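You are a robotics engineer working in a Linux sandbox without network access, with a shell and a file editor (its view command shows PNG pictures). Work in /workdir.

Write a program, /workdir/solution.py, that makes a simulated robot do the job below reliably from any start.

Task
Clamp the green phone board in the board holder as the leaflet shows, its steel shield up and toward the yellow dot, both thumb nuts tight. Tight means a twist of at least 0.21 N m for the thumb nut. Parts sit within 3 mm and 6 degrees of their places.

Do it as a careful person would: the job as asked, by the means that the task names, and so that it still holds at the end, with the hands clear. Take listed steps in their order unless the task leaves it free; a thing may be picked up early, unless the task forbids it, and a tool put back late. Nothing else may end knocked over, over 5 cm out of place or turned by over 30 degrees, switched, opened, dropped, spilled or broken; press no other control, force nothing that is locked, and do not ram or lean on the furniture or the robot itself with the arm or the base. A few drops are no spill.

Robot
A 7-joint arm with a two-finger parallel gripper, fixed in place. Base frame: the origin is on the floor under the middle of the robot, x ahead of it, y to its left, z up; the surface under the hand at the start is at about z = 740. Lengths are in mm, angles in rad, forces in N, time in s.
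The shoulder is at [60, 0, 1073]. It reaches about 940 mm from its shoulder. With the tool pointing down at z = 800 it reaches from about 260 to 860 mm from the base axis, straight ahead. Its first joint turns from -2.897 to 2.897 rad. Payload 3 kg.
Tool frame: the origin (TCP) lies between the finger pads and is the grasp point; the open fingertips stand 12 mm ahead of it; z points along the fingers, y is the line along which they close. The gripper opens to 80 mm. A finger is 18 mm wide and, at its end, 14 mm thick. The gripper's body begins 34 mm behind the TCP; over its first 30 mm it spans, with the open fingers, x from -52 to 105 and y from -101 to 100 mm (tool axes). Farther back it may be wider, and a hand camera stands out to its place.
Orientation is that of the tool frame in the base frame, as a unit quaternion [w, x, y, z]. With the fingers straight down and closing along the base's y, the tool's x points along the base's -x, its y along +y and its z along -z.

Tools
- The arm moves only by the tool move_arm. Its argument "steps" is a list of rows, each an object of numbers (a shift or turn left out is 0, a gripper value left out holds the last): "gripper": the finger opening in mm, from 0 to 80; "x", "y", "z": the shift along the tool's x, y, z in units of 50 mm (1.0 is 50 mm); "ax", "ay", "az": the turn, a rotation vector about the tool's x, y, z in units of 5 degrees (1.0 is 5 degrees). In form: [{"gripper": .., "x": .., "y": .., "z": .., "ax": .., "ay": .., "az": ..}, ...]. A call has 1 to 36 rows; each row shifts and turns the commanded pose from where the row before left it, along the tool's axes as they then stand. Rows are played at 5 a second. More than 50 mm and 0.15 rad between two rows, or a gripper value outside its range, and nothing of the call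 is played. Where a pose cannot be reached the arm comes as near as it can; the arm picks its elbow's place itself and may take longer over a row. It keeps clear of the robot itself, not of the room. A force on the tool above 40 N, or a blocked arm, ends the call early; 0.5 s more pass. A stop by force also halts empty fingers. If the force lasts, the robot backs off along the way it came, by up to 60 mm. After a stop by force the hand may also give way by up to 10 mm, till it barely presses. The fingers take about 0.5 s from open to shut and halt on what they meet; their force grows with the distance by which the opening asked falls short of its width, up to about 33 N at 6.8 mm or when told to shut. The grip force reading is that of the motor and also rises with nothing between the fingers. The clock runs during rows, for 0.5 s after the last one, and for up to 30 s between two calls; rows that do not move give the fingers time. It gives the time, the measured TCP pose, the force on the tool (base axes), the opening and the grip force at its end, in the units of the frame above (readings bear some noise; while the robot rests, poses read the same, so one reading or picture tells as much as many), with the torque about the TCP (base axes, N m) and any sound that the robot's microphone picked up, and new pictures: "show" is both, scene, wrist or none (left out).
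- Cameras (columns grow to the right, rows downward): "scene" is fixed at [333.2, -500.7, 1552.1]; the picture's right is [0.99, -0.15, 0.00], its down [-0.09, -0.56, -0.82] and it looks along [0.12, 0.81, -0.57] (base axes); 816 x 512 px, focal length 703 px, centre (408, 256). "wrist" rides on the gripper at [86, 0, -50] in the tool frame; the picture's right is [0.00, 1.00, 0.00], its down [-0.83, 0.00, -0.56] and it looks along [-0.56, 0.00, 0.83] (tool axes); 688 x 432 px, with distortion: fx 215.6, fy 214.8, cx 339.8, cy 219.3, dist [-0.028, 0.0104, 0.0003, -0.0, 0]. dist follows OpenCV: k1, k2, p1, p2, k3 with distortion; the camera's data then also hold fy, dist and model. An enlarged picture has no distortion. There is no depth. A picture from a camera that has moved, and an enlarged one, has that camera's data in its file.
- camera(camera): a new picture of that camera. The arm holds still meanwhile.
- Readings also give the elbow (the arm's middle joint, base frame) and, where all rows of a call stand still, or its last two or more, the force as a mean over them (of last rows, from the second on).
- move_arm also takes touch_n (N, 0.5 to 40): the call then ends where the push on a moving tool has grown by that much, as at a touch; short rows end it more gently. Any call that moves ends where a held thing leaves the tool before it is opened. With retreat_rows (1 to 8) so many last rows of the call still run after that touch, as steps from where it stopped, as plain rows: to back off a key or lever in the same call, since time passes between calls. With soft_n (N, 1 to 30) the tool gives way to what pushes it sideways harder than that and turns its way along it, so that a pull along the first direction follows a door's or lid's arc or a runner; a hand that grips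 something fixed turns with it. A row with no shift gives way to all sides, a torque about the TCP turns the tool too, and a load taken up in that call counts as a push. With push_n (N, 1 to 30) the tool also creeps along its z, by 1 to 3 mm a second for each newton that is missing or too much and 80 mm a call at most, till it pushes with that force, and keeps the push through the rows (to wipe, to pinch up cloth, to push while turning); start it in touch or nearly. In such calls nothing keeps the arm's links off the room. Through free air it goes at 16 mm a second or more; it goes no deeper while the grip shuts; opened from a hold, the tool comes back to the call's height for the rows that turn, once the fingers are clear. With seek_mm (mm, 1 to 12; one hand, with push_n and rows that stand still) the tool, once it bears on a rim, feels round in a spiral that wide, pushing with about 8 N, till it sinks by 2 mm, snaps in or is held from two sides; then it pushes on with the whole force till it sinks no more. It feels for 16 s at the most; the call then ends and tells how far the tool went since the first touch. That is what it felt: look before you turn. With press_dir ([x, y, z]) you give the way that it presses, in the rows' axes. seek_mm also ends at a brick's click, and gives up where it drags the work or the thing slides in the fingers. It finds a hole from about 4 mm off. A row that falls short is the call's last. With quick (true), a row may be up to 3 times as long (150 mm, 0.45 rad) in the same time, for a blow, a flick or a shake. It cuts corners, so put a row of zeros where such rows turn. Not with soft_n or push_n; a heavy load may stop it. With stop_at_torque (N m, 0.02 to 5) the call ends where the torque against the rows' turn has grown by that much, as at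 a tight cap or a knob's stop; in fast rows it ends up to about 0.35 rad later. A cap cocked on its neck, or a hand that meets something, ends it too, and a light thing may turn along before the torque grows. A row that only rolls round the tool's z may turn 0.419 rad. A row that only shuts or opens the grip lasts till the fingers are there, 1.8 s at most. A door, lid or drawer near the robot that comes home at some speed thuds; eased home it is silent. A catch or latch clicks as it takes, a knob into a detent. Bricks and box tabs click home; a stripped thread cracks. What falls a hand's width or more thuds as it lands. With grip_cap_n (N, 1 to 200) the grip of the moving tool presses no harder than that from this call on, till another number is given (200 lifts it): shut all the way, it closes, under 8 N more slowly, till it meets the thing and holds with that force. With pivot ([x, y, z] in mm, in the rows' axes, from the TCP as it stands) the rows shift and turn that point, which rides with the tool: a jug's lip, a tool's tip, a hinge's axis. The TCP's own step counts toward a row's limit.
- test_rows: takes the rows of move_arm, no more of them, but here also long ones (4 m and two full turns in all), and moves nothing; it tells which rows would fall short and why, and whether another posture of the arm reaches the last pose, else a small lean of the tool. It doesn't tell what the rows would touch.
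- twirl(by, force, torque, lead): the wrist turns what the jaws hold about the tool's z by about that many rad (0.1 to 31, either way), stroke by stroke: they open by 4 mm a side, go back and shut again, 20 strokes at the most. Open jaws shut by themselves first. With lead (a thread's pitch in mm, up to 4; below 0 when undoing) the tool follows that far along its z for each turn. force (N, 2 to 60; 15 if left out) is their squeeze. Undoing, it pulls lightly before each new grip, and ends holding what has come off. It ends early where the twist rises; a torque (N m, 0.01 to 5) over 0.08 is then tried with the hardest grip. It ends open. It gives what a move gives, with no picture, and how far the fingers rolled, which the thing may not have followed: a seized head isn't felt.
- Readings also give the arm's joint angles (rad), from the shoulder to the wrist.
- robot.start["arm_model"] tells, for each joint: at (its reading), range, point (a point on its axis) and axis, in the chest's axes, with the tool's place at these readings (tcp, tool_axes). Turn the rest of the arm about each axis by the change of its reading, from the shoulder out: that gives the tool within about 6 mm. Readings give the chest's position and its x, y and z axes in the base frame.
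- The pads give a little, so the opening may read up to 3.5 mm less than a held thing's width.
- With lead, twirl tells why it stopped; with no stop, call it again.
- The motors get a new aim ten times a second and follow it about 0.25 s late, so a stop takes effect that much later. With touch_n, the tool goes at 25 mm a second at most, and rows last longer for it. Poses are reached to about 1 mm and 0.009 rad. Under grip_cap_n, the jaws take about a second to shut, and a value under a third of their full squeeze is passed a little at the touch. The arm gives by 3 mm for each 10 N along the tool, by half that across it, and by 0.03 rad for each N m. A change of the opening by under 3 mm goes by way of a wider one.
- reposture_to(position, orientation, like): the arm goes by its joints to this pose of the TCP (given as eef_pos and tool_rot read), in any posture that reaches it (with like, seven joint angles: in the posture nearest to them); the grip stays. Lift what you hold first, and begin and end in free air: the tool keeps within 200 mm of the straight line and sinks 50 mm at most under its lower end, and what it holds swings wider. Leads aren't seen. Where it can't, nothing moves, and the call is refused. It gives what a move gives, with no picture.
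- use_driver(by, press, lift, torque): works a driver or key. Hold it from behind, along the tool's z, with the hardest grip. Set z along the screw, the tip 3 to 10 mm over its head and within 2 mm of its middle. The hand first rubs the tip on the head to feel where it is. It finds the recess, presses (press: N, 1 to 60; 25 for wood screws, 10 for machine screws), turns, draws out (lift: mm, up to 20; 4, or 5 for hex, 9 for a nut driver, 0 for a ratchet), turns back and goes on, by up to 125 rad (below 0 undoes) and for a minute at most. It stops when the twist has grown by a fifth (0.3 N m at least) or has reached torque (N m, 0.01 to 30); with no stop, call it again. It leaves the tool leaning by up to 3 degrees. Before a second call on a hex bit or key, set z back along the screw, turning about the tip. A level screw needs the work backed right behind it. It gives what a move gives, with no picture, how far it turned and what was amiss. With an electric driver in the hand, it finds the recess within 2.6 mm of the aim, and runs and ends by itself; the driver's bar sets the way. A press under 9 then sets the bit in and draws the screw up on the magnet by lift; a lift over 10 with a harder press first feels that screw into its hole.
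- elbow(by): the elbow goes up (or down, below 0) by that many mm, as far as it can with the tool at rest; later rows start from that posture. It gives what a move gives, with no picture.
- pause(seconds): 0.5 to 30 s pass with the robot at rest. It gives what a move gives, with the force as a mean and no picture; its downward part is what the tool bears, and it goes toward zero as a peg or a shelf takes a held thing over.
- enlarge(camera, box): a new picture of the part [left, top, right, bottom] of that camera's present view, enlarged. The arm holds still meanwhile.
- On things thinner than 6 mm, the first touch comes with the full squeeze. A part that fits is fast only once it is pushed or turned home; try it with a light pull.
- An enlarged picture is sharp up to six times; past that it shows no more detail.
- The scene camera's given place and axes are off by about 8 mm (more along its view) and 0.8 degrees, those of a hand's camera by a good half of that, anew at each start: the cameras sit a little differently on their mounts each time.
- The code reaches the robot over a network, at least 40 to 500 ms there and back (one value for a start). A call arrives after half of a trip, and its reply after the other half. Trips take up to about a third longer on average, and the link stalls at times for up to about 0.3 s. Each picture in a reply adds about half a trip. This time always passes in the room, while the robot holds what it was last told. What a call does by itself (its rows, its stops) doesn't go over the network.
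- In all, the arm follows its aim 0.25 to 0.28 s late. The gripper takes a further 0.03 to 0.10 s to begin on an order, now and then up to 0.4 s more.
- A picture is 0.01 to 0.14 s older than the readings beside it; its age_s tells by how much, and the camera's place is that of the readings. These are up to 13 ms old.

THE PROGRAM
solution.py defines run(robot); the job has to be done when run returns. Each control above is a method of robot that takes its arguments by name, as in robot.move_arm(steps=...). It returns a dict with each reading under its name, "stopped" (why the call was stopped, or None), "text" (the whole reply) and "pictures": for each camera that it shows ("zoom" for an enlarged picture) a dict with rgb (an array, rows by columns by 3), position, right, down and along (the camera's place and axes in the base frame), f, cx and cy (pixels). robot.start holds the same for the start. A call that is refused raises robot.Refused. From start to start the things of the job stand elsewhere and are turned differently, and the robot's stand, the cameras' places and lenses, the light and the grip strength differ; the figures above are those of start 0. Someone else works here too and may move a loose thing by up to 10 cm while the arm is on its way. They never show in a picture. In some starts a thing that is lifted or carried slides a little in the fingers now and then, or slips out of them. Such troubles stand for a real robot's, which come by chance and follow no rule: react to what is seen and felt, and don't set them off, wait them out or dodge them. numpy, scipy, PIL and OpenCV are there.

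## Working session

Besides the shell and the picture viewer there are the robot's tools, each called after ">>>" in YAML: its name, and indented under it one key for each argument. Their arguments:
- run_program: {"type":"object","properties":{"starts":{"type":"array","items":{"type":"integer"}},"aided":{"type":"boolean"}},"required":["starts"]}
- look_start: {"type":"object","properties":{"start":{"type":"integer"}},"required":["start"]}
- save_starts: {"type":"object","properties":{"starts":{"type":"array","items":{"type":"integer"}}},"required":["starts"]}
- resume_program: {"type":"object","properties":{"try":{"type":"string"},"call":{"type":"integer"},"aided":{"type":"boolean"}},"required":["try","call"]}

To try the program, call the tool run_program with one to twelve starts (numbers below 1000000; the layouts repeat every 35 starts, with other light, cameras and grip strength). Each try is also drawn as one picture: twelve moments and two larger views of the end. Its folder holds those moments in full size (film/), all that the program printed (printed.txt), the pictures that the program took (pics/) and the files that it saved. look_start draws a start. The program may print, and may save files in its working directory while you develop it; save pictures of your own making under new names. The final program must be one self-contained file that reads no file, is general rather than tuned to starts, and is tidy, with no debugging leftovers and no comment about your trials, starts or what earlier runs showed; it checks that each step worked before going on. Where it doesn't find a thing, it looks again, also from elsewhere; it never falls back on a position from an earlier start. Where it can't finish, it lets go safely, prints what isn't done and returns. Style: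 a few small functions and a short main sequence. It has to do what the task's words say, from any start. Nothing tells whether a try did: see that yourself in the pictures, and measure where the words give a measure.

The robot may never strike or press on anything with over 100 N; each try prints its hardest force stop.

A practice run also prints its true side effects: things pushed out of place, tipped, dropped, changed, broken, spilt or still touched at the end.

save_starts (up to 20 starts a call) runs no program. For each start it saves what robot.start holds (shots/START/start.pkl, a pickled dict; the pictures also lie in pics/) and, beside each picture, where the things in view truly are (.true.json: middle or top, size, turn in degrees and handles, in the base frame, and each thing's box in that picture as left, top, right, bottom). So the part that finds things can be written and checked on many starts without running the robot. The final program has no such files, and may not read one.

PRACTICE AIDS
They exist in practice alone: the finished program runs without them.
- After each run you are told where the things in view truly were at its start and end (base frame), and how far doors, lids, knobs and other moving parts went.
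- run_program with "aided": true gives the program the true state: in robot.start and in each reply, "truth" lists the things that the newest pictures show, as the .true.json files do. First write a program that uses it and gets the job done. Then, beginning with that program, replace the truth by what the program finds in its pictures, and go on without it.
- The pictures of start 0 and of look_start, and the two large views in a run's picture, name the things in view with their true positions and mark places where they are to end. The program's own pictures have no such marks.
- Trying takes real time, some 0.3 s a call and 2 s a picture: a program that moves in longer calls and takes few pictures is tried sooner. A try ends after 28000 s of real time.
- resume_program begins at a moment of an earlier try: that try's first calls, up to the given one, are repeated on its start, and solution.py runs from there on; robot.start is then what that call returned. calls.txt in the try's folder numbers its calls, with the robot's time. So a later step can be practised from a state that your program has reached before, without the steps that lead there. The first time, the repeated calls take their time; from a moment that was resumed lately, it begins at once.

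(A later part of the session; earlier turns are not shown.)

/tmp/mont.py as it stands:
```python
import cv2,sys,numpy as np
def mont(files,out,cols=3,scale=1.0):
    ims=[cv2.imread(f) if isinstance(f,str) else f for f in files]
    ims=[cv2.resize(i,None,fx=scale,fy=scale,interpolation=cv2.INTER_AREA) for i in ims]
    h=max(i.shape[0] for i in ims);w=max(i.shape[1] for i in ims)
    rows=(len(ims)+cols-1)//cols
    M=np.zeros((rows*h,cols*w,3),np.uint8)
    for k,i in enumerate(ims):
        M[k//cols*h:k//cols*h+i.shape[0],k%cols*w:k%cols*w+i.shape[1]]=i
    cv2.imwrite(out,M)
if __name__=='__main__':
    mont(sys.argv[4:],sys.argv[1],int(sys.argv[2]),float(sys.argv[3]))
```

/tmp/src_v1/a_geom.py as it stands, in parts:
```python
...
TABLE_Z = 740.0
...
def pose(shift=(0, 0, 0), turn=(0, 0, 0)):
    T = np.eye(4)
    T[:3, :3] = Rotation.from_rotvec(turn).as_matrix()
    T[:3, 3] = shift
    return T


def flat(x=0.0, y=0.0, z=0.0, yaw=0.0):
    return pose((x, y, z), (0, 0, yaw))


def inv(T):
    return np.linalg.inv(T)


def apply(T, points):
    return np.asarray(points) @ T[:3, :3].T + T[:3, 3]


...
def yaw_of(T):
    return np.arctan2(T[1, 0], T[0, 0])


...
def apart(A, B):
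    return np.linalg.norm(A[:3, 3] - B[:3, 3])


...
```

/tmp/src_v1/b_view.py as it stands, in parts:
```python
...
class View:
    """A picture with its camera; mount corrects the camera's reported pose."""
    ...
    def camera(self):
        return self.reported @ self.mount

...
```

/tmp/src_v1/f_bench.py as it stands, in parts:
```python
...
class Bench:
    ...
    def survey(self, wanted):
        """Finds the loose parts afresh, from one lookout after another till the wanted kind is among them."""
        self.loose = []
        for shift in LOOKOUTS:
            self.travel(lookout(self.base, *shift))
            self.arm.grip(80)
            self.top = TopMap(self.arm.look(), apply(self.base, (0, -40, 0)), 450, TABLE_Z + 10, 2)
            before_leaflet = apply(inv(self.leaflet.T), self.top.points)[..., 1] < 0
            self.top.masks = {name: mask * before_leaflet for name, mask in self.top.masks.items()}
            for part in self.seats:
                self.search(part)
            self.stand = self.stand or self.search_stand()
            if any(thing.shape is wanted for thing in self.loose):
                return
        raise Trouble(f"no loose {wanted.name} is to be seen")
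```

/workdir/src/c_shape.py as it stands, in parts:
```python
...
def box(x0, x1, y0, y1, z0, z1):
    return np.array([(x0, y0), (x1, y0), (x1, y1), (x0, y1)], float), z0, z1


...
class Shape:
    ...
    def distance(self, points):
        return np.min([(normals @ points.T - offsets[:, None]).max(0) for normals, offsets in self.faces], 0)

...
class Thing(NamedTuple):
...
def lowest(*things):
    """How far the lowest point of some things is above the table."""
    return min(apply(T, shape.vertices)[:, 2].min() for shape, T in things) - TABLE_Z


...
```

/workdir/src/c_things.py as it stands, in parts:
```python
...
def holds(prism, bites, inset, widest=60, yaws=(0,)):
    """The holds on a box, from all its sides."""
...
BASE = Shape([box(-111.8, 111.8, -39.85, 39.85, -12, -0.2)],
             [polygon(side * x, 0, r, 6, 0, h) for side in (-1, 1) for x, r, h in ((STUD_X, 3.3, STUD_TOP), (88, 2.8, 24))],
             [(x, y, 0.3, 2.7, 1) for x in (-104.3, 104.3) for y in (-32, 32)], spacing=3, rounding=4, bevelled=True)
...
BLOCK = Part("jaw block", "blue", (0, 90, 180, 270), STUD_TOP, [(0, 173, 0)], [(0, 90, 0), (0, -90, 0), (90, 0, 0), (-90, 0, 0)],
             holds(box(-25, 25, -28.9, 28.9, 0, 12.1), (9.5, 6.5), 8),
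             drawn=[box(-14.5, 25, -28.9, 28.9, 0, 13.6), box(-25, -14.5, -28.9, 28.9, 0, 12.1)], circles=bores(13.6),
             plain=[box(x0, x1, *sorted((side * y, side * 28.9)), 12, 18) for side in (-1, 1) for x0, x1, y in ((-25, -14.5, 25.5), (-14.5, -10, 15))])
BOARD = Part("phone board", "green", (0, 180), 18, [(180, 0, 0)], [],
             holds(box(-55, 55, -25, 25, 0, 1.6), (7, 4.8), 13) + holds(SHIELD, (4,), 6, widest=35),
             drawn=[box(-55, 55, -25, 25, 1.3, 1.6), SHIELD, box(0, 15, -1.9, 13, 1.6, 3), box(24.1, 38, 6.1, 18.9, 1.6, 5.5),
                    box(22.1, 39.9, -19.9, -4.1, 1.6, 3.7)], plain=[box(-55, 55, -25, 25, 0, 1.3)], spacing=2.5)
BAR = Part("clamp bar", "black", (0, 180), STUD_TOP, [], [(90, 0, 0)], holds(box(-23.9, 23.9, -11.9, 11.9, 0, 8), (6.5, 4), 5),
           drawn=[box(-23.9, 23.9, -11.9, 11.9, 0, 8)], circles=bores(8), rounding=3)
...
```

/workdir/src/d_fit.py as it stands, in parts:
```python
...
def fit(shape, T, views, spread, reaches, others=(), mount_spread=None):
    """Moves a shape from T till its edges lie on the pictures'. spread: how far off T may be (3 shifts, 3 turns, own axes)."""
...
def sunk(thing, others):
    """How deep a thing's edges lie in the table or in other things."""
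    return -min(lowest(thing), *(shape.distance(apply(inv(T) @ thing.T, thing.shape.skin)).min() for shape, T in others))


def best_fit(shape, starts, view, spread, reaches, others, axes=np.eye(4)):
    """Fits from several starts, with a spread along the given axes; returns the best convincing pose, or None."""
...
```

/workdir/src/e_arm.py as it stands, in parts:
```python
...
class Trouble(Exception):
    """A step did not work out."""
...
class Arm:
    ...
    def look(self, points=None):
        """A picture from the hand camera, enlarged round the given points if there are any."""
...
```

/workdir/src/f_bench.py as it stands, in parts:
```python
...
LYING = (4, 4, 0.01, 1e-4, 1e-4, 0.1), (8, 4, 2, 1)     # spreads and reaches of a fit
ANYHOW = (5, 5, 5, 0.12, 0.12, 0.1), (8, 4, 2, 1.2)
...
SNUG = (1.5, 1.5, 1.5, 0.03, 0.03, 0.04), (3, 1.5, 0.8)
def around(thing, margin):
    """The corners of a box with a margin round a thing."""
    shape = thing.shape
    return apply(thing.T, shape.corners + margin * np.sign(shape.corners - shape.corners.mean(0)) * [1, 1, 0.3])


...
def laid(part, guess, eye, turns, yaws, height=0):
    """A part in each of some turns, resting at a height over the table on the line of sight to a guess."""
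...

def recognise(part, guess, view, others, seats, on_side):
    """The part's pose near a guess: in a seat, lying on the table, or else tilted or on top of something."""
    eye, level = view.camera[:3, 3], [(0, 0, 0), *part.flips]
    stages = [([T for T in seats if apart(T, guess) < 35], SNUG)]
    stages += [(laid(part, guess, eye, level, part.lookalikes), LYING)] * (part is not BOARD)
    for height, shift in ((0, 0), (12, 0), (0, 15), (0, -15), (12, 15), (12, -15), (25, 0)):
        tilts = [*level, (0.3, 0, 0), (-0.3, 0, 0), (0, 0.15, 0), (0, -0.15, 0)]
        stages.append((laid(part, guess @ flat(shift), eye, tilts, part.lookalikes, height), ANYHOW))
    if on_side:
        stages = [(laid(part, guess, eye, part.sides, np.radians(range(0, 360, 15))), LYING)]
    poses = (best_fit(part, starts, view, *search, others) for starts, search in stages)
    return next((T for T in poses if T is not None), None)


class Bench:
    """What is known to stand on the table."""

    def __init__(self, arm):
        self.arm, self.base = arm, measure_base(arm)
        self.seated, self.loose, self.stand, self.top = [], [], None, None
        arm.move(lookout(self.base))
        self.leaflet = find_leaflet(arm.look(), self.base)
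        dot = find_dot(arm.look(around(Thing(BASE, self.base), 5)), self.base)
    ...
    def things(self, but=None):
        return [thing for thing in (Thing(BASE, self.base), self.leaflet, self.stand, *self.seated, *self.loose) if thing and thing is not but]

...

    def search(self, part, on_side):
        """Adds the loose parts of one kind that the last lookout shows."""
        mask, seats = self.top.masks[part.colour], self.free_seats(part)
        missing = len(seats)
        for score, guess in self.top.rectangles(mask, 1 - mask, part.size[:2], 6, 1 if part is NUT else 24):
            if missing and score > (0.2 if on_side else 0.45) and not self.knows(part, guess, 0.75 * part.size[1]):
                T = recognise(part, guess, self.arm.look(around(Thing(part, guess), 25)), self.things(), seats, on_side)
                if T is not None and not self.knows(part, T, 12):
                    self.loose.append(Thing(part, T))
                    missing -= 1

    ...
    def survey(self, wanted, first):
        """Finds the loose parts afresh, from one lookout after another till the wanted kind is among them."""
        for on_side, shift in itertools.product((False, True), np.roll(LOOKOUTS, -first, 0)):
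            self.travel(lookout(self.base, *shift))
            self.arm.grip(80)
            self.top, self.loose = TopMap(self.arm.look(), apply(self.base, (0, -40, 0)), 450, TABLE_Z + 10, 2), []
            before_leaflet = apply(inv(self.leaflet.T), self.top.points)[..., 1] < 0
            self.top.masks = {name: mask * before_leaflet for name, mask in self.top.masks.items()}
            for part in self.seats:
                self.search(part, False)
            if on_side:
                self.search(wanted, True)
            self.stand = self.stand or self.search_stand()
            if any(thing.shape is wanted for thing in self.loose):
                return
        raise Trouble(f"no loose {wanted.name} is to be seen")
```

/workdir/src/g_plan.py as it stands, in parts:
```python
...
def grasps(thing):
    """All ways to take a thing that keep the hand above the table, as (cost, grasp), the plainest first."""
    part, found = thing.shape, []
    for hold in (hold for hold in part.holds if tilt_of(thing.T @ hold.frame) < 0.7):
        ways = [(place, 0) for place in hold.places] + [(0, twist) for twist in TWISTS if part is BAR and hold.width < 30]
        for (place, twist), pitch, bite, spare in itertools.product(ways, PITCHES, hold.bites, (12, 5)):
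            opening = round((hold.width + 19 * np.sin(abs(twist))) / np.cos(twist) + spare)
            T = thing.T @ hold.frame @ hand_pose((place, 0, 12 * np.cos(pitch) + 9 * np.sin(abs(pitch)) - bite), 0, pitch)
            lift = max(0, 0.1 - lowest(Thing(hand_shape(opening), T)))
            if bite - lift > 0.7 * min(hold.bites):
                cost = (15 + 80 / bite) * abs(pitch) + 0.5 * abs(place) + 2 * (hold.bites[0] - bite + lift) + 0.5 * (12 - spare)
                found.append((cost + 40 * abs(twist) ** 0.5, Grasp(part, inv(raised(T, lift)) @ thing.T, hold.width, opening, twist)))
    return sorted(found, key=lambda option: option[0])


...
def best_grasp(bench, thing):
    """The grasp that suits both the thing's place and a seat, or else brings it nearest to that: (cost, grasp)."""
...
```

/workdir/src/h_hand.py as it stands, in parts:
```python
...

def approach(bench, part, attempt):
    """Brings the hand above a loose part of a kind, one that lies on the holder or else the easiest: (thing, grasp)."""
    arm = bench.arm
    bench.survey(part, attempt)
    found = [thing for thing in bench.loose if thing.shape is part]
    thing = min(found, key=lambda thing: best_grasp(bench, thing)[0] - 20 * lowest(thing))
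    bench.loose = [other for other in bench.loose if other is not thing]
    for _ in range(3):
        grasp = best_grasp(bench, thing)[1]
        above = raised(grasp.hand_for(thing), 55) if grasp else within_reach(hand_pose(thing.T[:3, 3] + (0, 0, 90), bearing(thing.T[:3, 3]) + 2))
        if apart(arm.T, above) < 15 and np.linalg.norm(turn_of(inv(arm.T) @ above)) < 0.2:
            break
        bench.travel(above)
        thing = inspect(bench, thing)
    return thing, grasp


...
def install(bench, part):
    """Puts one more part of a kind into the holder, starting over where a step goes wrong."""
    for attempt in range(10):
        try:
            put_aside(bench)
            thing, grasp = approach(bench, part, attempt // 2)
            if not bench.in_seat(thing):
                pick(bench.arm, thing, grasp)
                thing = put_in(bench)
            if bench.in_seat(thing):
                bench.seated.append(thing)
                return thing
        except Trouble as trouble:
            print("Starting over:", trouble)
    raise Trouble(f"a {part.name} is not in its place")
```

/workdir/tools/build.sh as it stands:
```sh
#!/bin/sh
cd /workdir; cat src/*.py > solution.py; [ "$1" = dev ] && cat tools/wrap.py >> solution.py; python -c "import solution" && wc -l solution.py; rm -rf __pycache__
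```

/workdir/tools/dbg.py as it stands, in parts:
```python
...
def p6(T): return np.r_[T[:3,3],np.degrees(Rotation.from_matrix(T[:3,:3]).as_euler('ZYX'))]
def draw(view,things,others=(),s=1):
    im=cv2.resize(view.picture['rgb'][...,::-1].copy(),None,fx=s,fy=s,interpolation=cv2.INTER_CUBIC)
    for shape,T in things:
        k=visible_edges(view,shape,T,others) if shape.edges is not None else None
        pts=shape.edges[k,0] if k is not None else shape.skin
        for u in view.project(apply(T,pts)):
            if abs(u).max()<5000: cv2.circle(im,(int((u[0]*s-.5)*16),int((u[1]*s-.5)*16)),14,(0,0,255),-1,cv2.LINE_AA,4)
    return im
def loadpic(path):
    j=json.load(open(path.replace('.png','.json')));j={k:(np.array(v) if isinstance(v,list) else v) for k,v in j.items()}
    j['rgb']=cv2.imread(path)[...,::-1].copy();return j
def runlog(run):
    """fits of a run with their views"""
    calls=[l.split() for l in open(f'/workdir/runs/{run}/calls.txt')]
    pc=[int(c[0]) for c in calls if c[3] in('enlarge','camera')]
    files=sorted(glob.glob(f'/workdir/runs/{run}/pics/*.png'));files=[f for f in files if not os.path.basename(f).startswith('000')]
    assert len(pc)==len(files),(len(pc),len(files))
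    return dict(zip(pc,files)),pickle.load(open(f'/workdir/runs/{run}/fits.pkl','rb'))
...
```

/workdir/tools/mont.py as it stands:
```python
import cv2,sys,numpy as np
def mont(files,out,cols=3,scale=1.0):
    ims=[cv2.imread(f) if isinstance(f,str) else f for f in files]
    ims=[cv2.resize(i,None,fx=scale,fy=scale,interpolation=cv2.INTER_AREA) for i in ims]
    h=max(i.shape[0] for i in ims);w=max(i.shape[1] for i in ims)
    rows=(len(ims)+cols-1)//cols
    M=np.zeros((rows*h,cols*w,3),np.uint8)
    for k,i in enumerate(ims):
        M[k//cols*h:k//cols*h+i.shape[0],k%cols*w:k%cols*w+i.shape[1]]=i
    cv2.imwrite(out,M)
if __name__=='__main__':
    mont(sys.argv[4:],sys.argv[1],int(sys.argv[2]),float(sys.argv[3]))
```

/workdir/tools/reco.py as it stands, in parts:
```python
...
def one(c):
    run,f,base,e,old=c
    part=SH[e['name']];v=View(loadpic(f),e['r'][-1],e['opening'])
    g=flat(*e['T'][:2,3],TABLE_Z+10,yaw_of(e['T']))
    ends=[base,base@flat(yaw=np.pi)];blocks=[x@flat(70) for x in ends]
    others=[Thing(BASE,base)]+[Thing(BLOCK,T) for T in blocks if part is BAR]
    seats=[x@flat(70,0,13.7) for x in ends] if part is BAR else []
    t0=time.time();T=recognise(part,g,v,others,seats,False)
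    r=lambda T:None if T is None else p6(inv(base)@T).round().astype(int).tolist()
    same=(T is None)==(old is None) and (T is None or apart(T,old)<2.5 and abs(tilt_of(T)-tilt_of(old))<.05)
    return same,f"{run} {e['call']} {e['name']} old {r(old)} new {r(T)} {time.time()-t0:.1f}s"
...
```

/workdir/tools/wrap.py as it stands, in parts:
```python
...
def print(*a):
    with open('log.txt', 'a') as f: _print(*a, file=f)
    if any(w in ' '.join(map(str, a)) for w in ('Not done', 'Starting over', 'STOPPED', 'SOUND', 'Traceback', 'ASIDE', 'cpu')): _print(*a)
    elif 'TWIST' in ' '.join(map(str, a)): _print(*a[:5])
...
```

View /workdir/view/a.png

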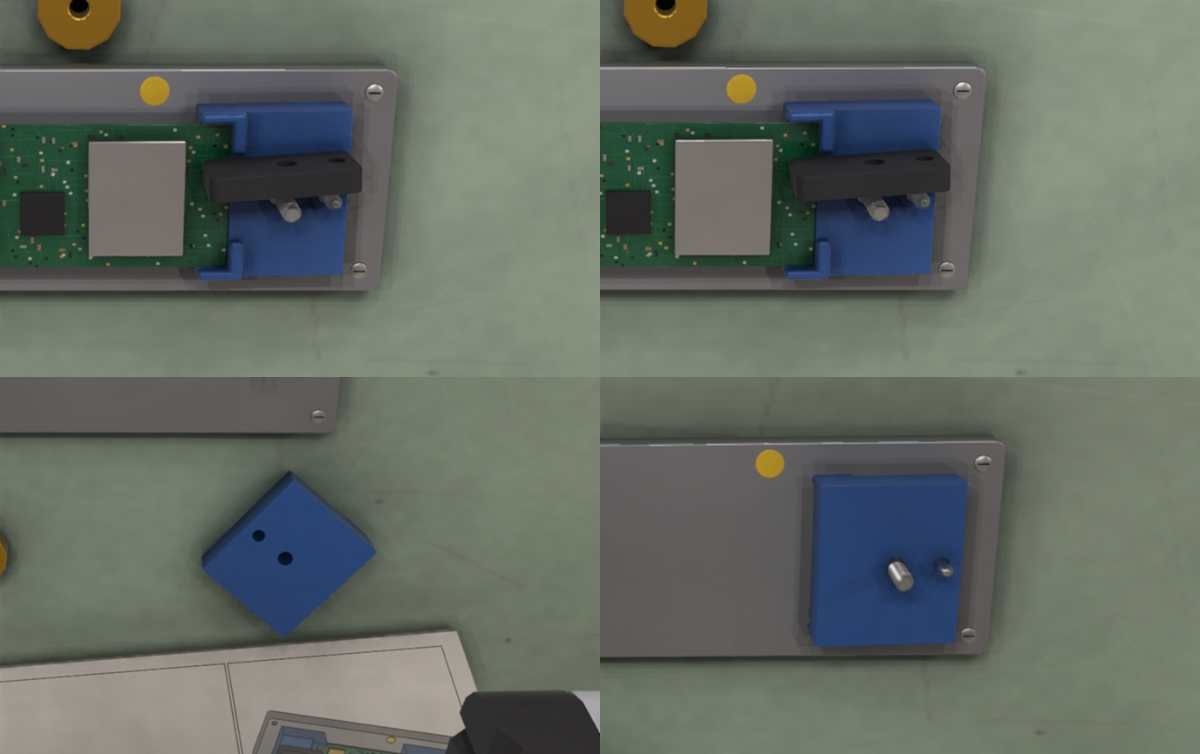

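```bash
cd /workdir && python - <<'E'
def sub(f,a,b,n=1):
    s=open(f).read();assert s.count(a)>=1,(f,a);open(f,'w').write(s.replace(a,b) if n==0 else s.replace(a,b,n))
f='src/f_bench.py'
s=open(f).read()
a=s.index('def recognise(');b=s.index('class Bench')
s=s[:a]+'''def recognise(part, guess, view, others, seats, on_side):
    """The part's pose near a guess: in a seat, lying on the table, or else tilted or on top of something."""
    eye, level = view.camera[:3, 3], [(0, 0, 0), *part.flips]
    if on_side:
        stages = [(laid(part, guess, eye, part.sides, np.radians(range(0, 360, 18)), height), ANYHOW) for height in (0, 12, 25)]
    else:
        tilts = [*level, (0.3, 0, 0), (-0.3, 0, 0), (0, 0.15, 0), (0, -0.15, 0)]
        stages = [([T for T in seats if apart(T, guess) < 35], SNUG)]
        stages += [(laid(part, guess, eye, level, part.lookalikes), LYING)] * (part is not BOARD)
        stages += [(laid(part, guess @ flat(shift), eye, tilts, part.lookalikes, height), ANYHOW)
                   for height in (0, 12, 25) for shift in (0, 15, -15)]
    poses = (best_fit(part, starts, view, *search, others) for starts, search in stages)
    return next((T for T in poses if T is not None), None)


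'''+s[b:]
open(f,'w').write(s)
sub(f,'''        """Finds the loose parts afresh, from one lookout after another till the wanted kind is among them."""''','''        """Finds the loose parts afresh, from one lookout after another till there are some of the wanted kind; returns these."""''')
sub(f,'''            if any(thing.shape is wanted for thing in self.loose):
                return
        raise Trouble(f"no loose {wanted.name} is to be seen")
''','''            found = [thing for thing in self.loose if thing.shape is wanted]
            if found:
                break
        return found
''')
sub('src/c_things.py','STUD_TOP, [], [(90, 0, 0)], holds(box(-23.9','STUD_TOP, [], [(90, 0, 0), (55, 0, 0), (-55, 0, 0)],\n           holds(box(-23.9')
sub('src/g_plan.py','hold.frame) < 0.7)','hold.frame) < 0.8)')
f='src/h_hand.py'
sub(f,'''def approach(bench, part, attempt):
    """Brings the hand above a loose part of a kind, one that lies on the holder or else the easiest: (thing, grasp)."""
    arm = bench.arm
    bench.survey(part, attempt)
    found = [thing for thing in bench.loose if thing.shape is part]
    thing = min(found, key=lambda thing: best_grasp(bench, thing)[0] - 20 * lowest(thing))
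''','''def approach(bench, found):
    """Brings the hand above one of the parts found, one that lies on the holder or else the easiest: (thing, grasp)."""
    arm, thing = bench.arm, min(found, key=lambda thing: best_grasp(bench, thing)[0] - 20 * lowest(thing))
''')
sub(f,'''            thing, grasp = approach(bench, part, attempt // 2)
''','''            found = bench.survey(part, attempt // 2)
            if not found:
                break
            thing, grasp = approach(bench, found)
''')
E
cat > /tmp/t.py <<'E'
exec(open('/workdir/tools/dbg.py').read())
files,log=runlog('012_start2')
base=[e for e in log if e['name']=='base'][-1]['r'][0]
for c in (179,189,199,219):
    e=[x for x in log if x['call']==c][0]
    v=View(loadpic(files[c]),e['r'][-1],e['opening']);g=flat(*e['T'][:2,3],TABLE_Z+10,yaw_of(e['T']))
    others=[Thing(BASE,base)]+[Thing(BLOCK,base@flat(yaw=a)@flat(70)) for a in (0,np.pi)]
    t0=time.time();T=recognise(BAR,g,v,others,[],True);print(c,T is not None and p6(inv(base)@T),time.time()-t0)
E
OMP_NUM_THREADS=1 python /tmp/t.py; tools/build.sh dev
```

```text
179 False 6.888458013534546
189 False 6.2577431201934814
199 False 10.101841688156128
219 [-71.25  -0.09   7.18   4.24   0.79 -52.86] 3.5770790576934814
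1096 solution.py
```

```bash
cd /workdir && python - <<'E'
def sub(f,a,b,n=1):
    s=open(f).read();assert s.count(a)>=1,(f,a);open(f,'w').write(s.replace(a,b) if n==0 else s.replace(a,b,n))
sub('src/d_fit.py','''    """How deep a thing's edges lie in the table or in other things."""
    return -min(lowest(thing), *(shape.distance(apply(inv(T) @ thing.T, thing.shape.skin)).min() for shape, T in others))
''','''    """How deep a thing's edges or its middle lie in the table or in other things."""
    points = apply(thing.T, np.vstack([thing.shape.skin, thing.shape.middle]))
    return -min([lowest(thing)] + [shape.distance(apply(inv(T), points)).min() for shape, T in others])
''')
E
tools/build.sh dev
cat > /tmp/t.py <<'E'
exec(open('/workdir/tools/dbg.py').read())
files,log=runlog('012_start2')
base=[e for e in log if e['name']=='base'][-1]['r'][0];ims=[]
for c in (179,219):
    e=[x for x in log if x['call']==c][0]
    v=View(loadpic(files[c]),e['r'][-1],e['opening']);g=flat(*e['T'][:2,3],TABLE_Z+10,yaw_of(e['T']))
    others=[Thing(BASE,base)]+[Thing(BLOCK,base@flat(yaw=a)@flat(70)) for a in (0,np.pi)]
    F=[fit(BAR,T,[v],*ANYHOW,others) for h in (12,25) for T in laid(BAR,g,v.camera[:3,3],BAR.sides,np.radians([0,180]),h)]
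    F.sort(key=lambda f:-f.evidence)
    for f in F[:5]:print(c,p6(inv(base)@f.T),round(f.outline,2),round(f.circles,2),round(f.evidence),round(sunk(Thing(BAR,f.T),others),1))
    ims.append(cv2.resize(draw(v,[(BAR,F[0].T)],others),(688,432)))
cv2.imwrite('view/a.png',np.hstack(ims))
E
OMP_NUM_THREADS=1 python /tmp/t.py
```

```text
1097 solution.py
179 [ -74.11   -8.89    7.76 -176.52    1.96   92.75] 0.76 0.71 24 6.0
179 [ -75.74   -0.31    6.82 -175.06   -2.63   53.14] 0.75 0.7 22 4.4
179 [ -76.53   -8.52   18.1  -175.94    0.     72.99] 0.68 0.63 22 6.7
179 [-73.43  -0.52   7.94   4.91   2.64 -53.31] 0.64 0.59 15 4.8
179 [ -77.29   -2.94    7.32 -175.5    -1.98  -49.58] 0.56 0.49 9 3.9
219 [-70.2   -0.6   10.52   3.89  -0.66 -51.02] 0.72 0.52 22 6.4
219 [ -78.07   -8.7    18.14 -176.94    2.98   72.75] 0.66 0.61 20 6.8
219 [ -76.01   -0.63    7.73 -176.78    2.77   52.97] 0.68 0.63 17 3.9
219 [ -74.85   -2.61    6.32 -175.71   -1.23  -49.16] 0.64 0.59 14 4.9
219 [-75.21  -2.38   5.59   3.88  -0.32  49.34] 0.64 0.59 13 5.4
```

View /workdir/view/a.png

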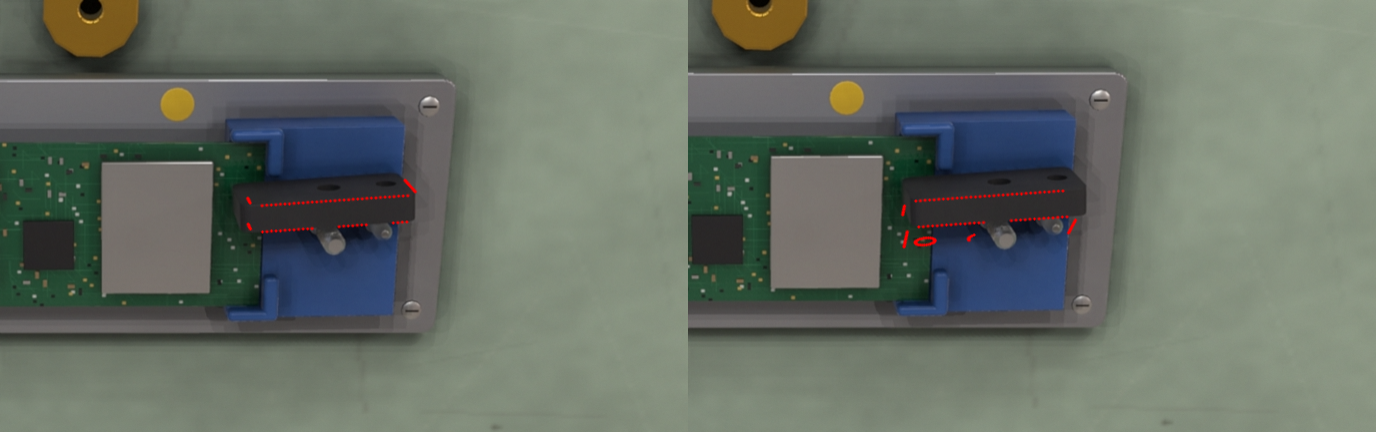

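```bash
cd /workdir && cat > /tmp/t.py <<'E'
exec(open('/workdir/tools/dbg.py').read())
files,log=runlog('012_start2')
base=[e for e in log if e['name']=='base'][-1]['r'][0];ims=[]
for c in (179,):
    e=[x for x in log if x['call']==c][0]
    v=View(loadpic(files[c]),e['r'][-1],e['opening']);g=flat(*e['T'][:2,3],TABLE_Z+10,yaw_of(e['T']))
    print(p6(inv(base)@g))
    others=[Thing(BASE,base)]+[Thing(BLOCK,base@flat(yaw=a)@flat(70)) for a in (0,np.pi)]
    S=laid(BAR,g,v.camera[:3,3],BAR.sides,np.radians([0,180]),25)
    F=[fit(BAR,T,[v],*ANYHOW,others) for T in S]
    for T,f in zip(S,F):print(c,p6(inv(base)@T).round(),p6(inv(base)@f.T),round(f.outline,2),round(f.circles,2),round(f.evidence),round(sunk(Thing(BAR,f.T),others),1))
    k=np.argmax([f.evidence for f in F])
    ims+=[cv2.resize(draw(v,[(BAR,T)],others),(688,432)) for T in (S[k],F[k].T)]
cv2.imwrite('view/a.png',np.hstack(ims))
E
OMP_NUM_THREADS=1 python /tmp/t.py
```

```text
[ -81.87    2.72   -2.   -172.71   -0.      0.  ]
179 [ -76.   -9.   25. -173.   -0.   90.] [ -69.7    -4.17   25.53 -177.31    4.02   82.83] 0.4 0.03 -16 1.5
179 [-77.  -1.  25.   7.   0.  90.] [-69.64  -0.85  28.37   4.44   0.99  81.05] 0.47 0.08 -17 -0.3
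179 [ -76.   -8.   23. -173.   -0.   55.] [ -76.53   -8.52   18.1  -175.94    0.     72.99] 0.68 0.63 22 6.7
179 [-77.  -2.  23.   7.   0.  55.] [-71.52  -1.82  23.22   5.58   4.95  63.51] 0.49 0.19 -9 2.2
179 [ -77.   -2.   23. -173.   -0.  -55.] [ -69.58   -6.03   21.89 -174.9    -3.44  -53.21] 0.48 0.41 2 1.8
179 [-76.  -8.  23.   7.   0. -55.] [-69.03  -5.24  20.23   4.88  -1.59 -59.48] 0.52 0.4 8 4.2
```

View /workdir/view/a.png

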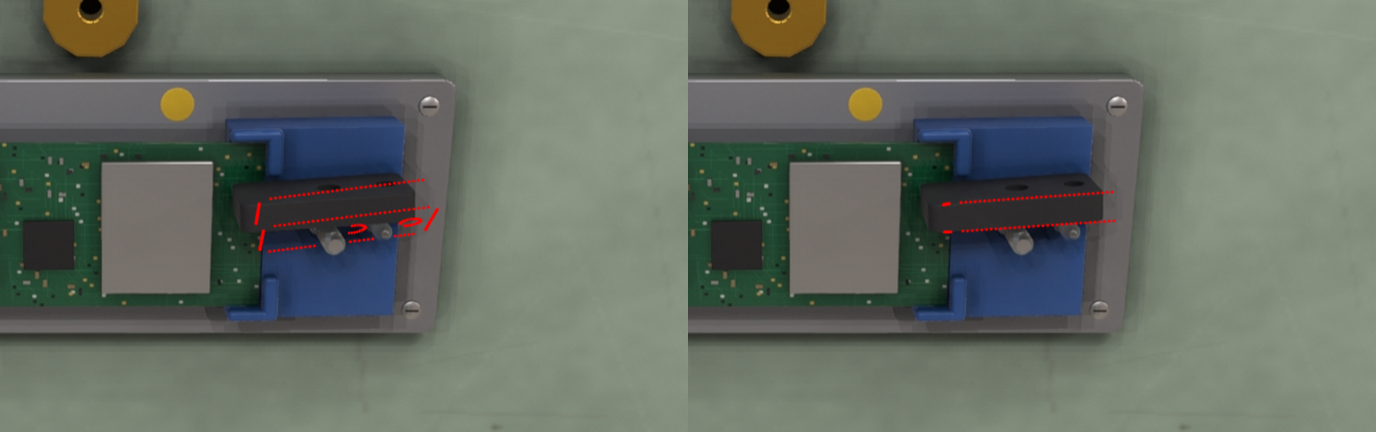

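```bash
cd /workdir && cat > /tmp/t.py <<'E'
exec(open('/workdir/tools/dbg.py').read())
files,log=runlog('012_start2')
base=[e for e in log if e['name']=='base'][-1]['r'][0];ims=[]
rng=np.random.default_rng(0)
for c in (179,189,199,219):
    e=[x for x in log if x['call']==c][0]
    v=View(loadpic(files[c]),e['r'][-1],e['opening']);g=flat(*e['T'][:2,3],TABLE_Z+10,yaw_of(e['T']))
    others=[Thing(BASE,base)]+[Thing(BLOCK,base@flat(yaw=a)@flat(70)) for a in (0,np.pi)]
    S=[T for h in (0,12,25) for T in laid(BAR,g,v.camera[:3,3],BAR.sides,np.radians(range(0,360,18)),h)]
    t0=time.time()
    for rnd in range(3):
        F=[fit(BAR,T,[v],*ANYHOW,others) for T in S]
        F.sort(key=lambda f:-f.evidence+10*max(0,sunk(Thing(BAR,f.T),others)-2))
        f=F[0];print(c,rnd,p6(inv(base)@f.T),round(f.outline,2),round(f.circles,2),round(f.evidence),round(sunk(Thing(BAR,f.T),others),1),round(time.time()-t0))
        S=[f.T@pose(rng.normal(size=3)*2.5,rng.normal(size=3)*.15) for f in F[:5] for _ in range(12)]+[F[0].T]
    ims+=[cv2.resize(draw(v,[(BAR,f.T)],others),(688,432))]
cv2.imwrite('view/a.png',np.hstack(ims[:2]))
E
OMP_NUM_THREADS=1 python /tmp/t.py
```

```text
179 0 [ -69.58   -6.03   21.89 -174.9    -3.44  -53.21] 0.48 0.41 2 1.8 7
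179 1 [-69.97  -5.49  24.17   3.96  -0.24  89.09] 0.72 0.29 23 1.4 9
179 2 [ -68.94   -6.52   29.08 -174.73   -4.32  -90.68] 0.75 0.83 62 -1.5 11
189 0 [ -71.54   -1.72   23.32 -173.74   -7.65  -57.18] 0.56 0.2 1 2.0 5
189 1 [-69.7   -4.97  22.75   3.57  -1.31  59.24] 0.59 0.2 5 1.6 7
189 2 [ -70.66   -7.83   24.18 -173.83   -7.03  -78.71] 0.6 0.51 21 2.7 10
199 0 [ -71.49   -1.74   23.41 -173.94   -7.29  -57.33] 0.54 0.18 -2 1.9 6
199 1 [ -71.46   -3.89   28.25 -171.3   -15.44  -70.86] 0.66 0.07 6 1.0 8
199 2 [ -69.57   -5.68   25.36 -175.78   -0.39  -90.33] 0.75 0.89 70 0.3 10
219 0 [ -71.55   -1.54   22.9  -174.29   -5.74  -57.26] 0.56 0.19 0 2.0 4
219 1 [ -71.12   -5.91   24.   -173.79   -6.22  -57.17] 0.53 0.33 4 1.1 5
219 2 [ -68.57   -6.78   29.77 -175.53   -1.38  -90.71] 0.7 0.84 59 -1.2 7
```

```bash
cd /workdir && python - <<'E'
def sub(f,a,b,n=1):
    s=open(f).read();assert s.count(a)>=1,(f,a);open(f,'w').write(s.replace(a,b) if n==0 else s.replace(a,b,n))
f='src/f_bench.py'
s=open(f).read()
a=s.index('def recognise(');b=s.index('class Bench')
s=s[:a]+'''def recognise(part, guess, view, others, seats):
    """The part's pose near a guess: in a seat, lying on the table, or else tilted or on top of something."""
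    eye, level = view.camera[:3, 3], [(0, 0, 0), *part.flips]
    tilts = [*level, (0.3, 0, 0), (-0.3, 0, 0), (0, 0.15, 0), (0, -0.15, 0)]
    stages = [([T for T in seats if apart(T, guess) < 35], SNUG)]
    stages += [(laid(part, guess, eye, level, part.lookalikes), LYING)] * (part is not BOARD)
    stages += [(laid(part, guess @ flat(shift), eye, tilts, part.lookalikes, height), ANYHOW)
               for height in (0, 12, 25) for shift in (0, 15, -15)]
    poses = (best_fit(part, starts, view, *search, others) for starts, search in stages)
    return next((T for T in poses if T is not None), None)


def recognise_fallen(part, guess, view, others):
    """The pose of a part that lies any way up: fits from many turns, then again and again from round the best ones."""
    turns, random = [*part.flips, *part.sides, (0.6, 0, 0), (-0.6, 0, 0), (0, 0.5, 0), (0, -0.5, 0)], np.random.default_rng(0)
    starts = [T for height in (0, 12, 25) for T in laid(part, guess, view.camera[:3, 3], turns, np.radians(range(0, 360, 30)), height)]
    for _ in range(3):
        fits = [fit(part, T, [view], *ANYHOW, others) for T in starts]
        fits.sort(key=lambda found: 10 * max(2, sunk(Thing(part, found.T), others)) - found.evidence)
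        starts = [found.T @ pose(random.normal(0, 3 * k, 3), random.normal(0, 0.15 * k, 3)) for found in fits[:6] for k in [0] + 9 * [1]]
    return best_fit(part, starts, view, *ANYHOW, others)


'''+s[b:]
open(f,'w').write(s)
sub(f,'''    def search(self, part, on_side):''','''    def search(self, part, fallen=False):''')
sub(f,'''(0.2 if on_side else 0.45)''','''(0.25 if fallen else 0.45)''')
sub(f,'''                T = recognise(part, guess, self.arm.look(around(Thing(part, guess), 25)), self.things(), seats, on_side)
''','''                view = self.arm.look(around(Thing(part, guess), 25))
                T = recognise_fallen(part, guess, view, self.things()) if fallen else recognise(part, guess, view, self.things(), seats)
''')
sub(f,'for on_side, shift in','for fallen, shift in')
sub(f,'''                self.search(part, False)
            if on_side:
                self.search(wanted, True)
''','''                self.search(part)
            if fallen:
                self.search(wanted, fallen)
''')
sub('src/c_things.py','STUD_TOP, [], [(90, 0, 0), (55, 0, 0), (-55, 0, 0)],\n           holds(box(-23.9','STUD_TOP, [], [(90, 0, 0)], holds(box(-23.9')
sub('tools/reco.py','seats,False)','seats)')
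E
cat > /tmp/t.py <<'E'
exec(open('/workdir/tools/dbg.py').read())
files,log=runlog('012_start2')
base=[e for e in log if e['name']=='base'][-1]['r'][0]
for c in (179,189,199,219):
    e=[x for x in log if x['call']==c][0]
    v=View(loadpic(files[c]),e['r'][-1],e['opening']);g=flat(*e['T'][:2,3],TABLE_Z+10,yaw_of(e['T']))
    others=[Thing(BASE,base)]+[Thing(BLOCK,base@flat(yaw=a)@flat(70)) for a in (0,np.pi)]
    t0=time.time();T=recognise_fallen(BAR,g,v,others);print(c,T is not None and p6(inv(base)@T),time.time()-t0)
E
OMP_NUM_THREADS=1 python /tmp/t.py; tools/build.sh dev
```

```text
179 False 10.686706066131592
189 False 10.45273494720459
199 False 14.326796293258667
219 False 13.150099039077759
1105 solution.py
```

```bash
cd /workdir && cat > /tmp/t.py <<'E'
exec(open('/workdir/tools/dbg.py').read())
from multiprocessing import Pool
files,log=runlog('012_start2')
base=[e for e in log if e['name']=='base'][-1]['r'][0]
def rf(part, guess, view, others,W,rounds,top,n,jump,seed):
    turns, random = [*part.flips, *part.sides, (0.6, 0, 0), (-0.6, 0, 0), (0, 0.5, 0), (0, -0.5, 0)], np.random.default_rng(seed)
    starts = [T for height in (0, 12, 25) for T in laid(part, guess, view.camera[:3, 3], turns, np.radians(range(0, 360, 30)), height)]
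    for _ in range(rounds):
        fits = [fit(part, T, [view], *W, others) for T in starts]
        fits.sort(key=lambda found: 10 * max(2, sunk(Thing(part, found.T), others)) - found.evidence)
        starts = [found.T @ pose(random.normal(0, jump[0] * k, 3), random.normal(0, jump[1] * k, 3)) for found in fits[:top] for k in [0] + n * [1]]
    return best_fit(part, starts, view, *ANYHOW, others)
WIDE=((9,9,5,.2,.2,.2),(14,8,4,2,1.2))
V=[(WIDE,3,6,9,(3,.15)),(ANYHOW,4,10,7,(4,.25)),(WIDE,4,10,7,(4,.25))]
def one(a):
    c,k=a
    e=[x for x in log if x['call']==c][0]
    v=View(loadpic(files[c]),e['r'][-1],e['opening']);g=flat(*e['T'][:2,3],TABLE_Z+10,yaw_of(e['T']))
    others=[Thing(BASE,base)]+[Thing(BLOCK,base@flat(yaw=a)@flat(70)) for a in (0,np.pi)]
    t0=time.time();T=rf(BAR,g,v,others,*V[k],c);return k,c,T is not None and p6(inv(base)@T).round(),round(time.time()-t0)
with Pool(2) as P:
    for r in P.map(one,[(c,k) for k in range(3) for c in (179,189,199,219)]):print(*r)
E
OMP_NUM_THREADS=1 OPENBLAS_NUM_THREADS=1 python /tmp/t.py
```

```text
0 179 False 15
0 189 False 14
0 199 False 13
0 219 False 16
1 179 [ -69.  -13.   25. -176.   -1.   89.] 15
1 189 [ -69.  -14.   26. -176.    1.   90.] 27
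1 199 False 17
1 219 [ -68.  -15.   30. -175.   -2.   89.] 19
2 179 False 24
2 189 False 25
2 199 [-101.  -18.   37.   80.  -31.  109.] 25
2 219 False 31
```

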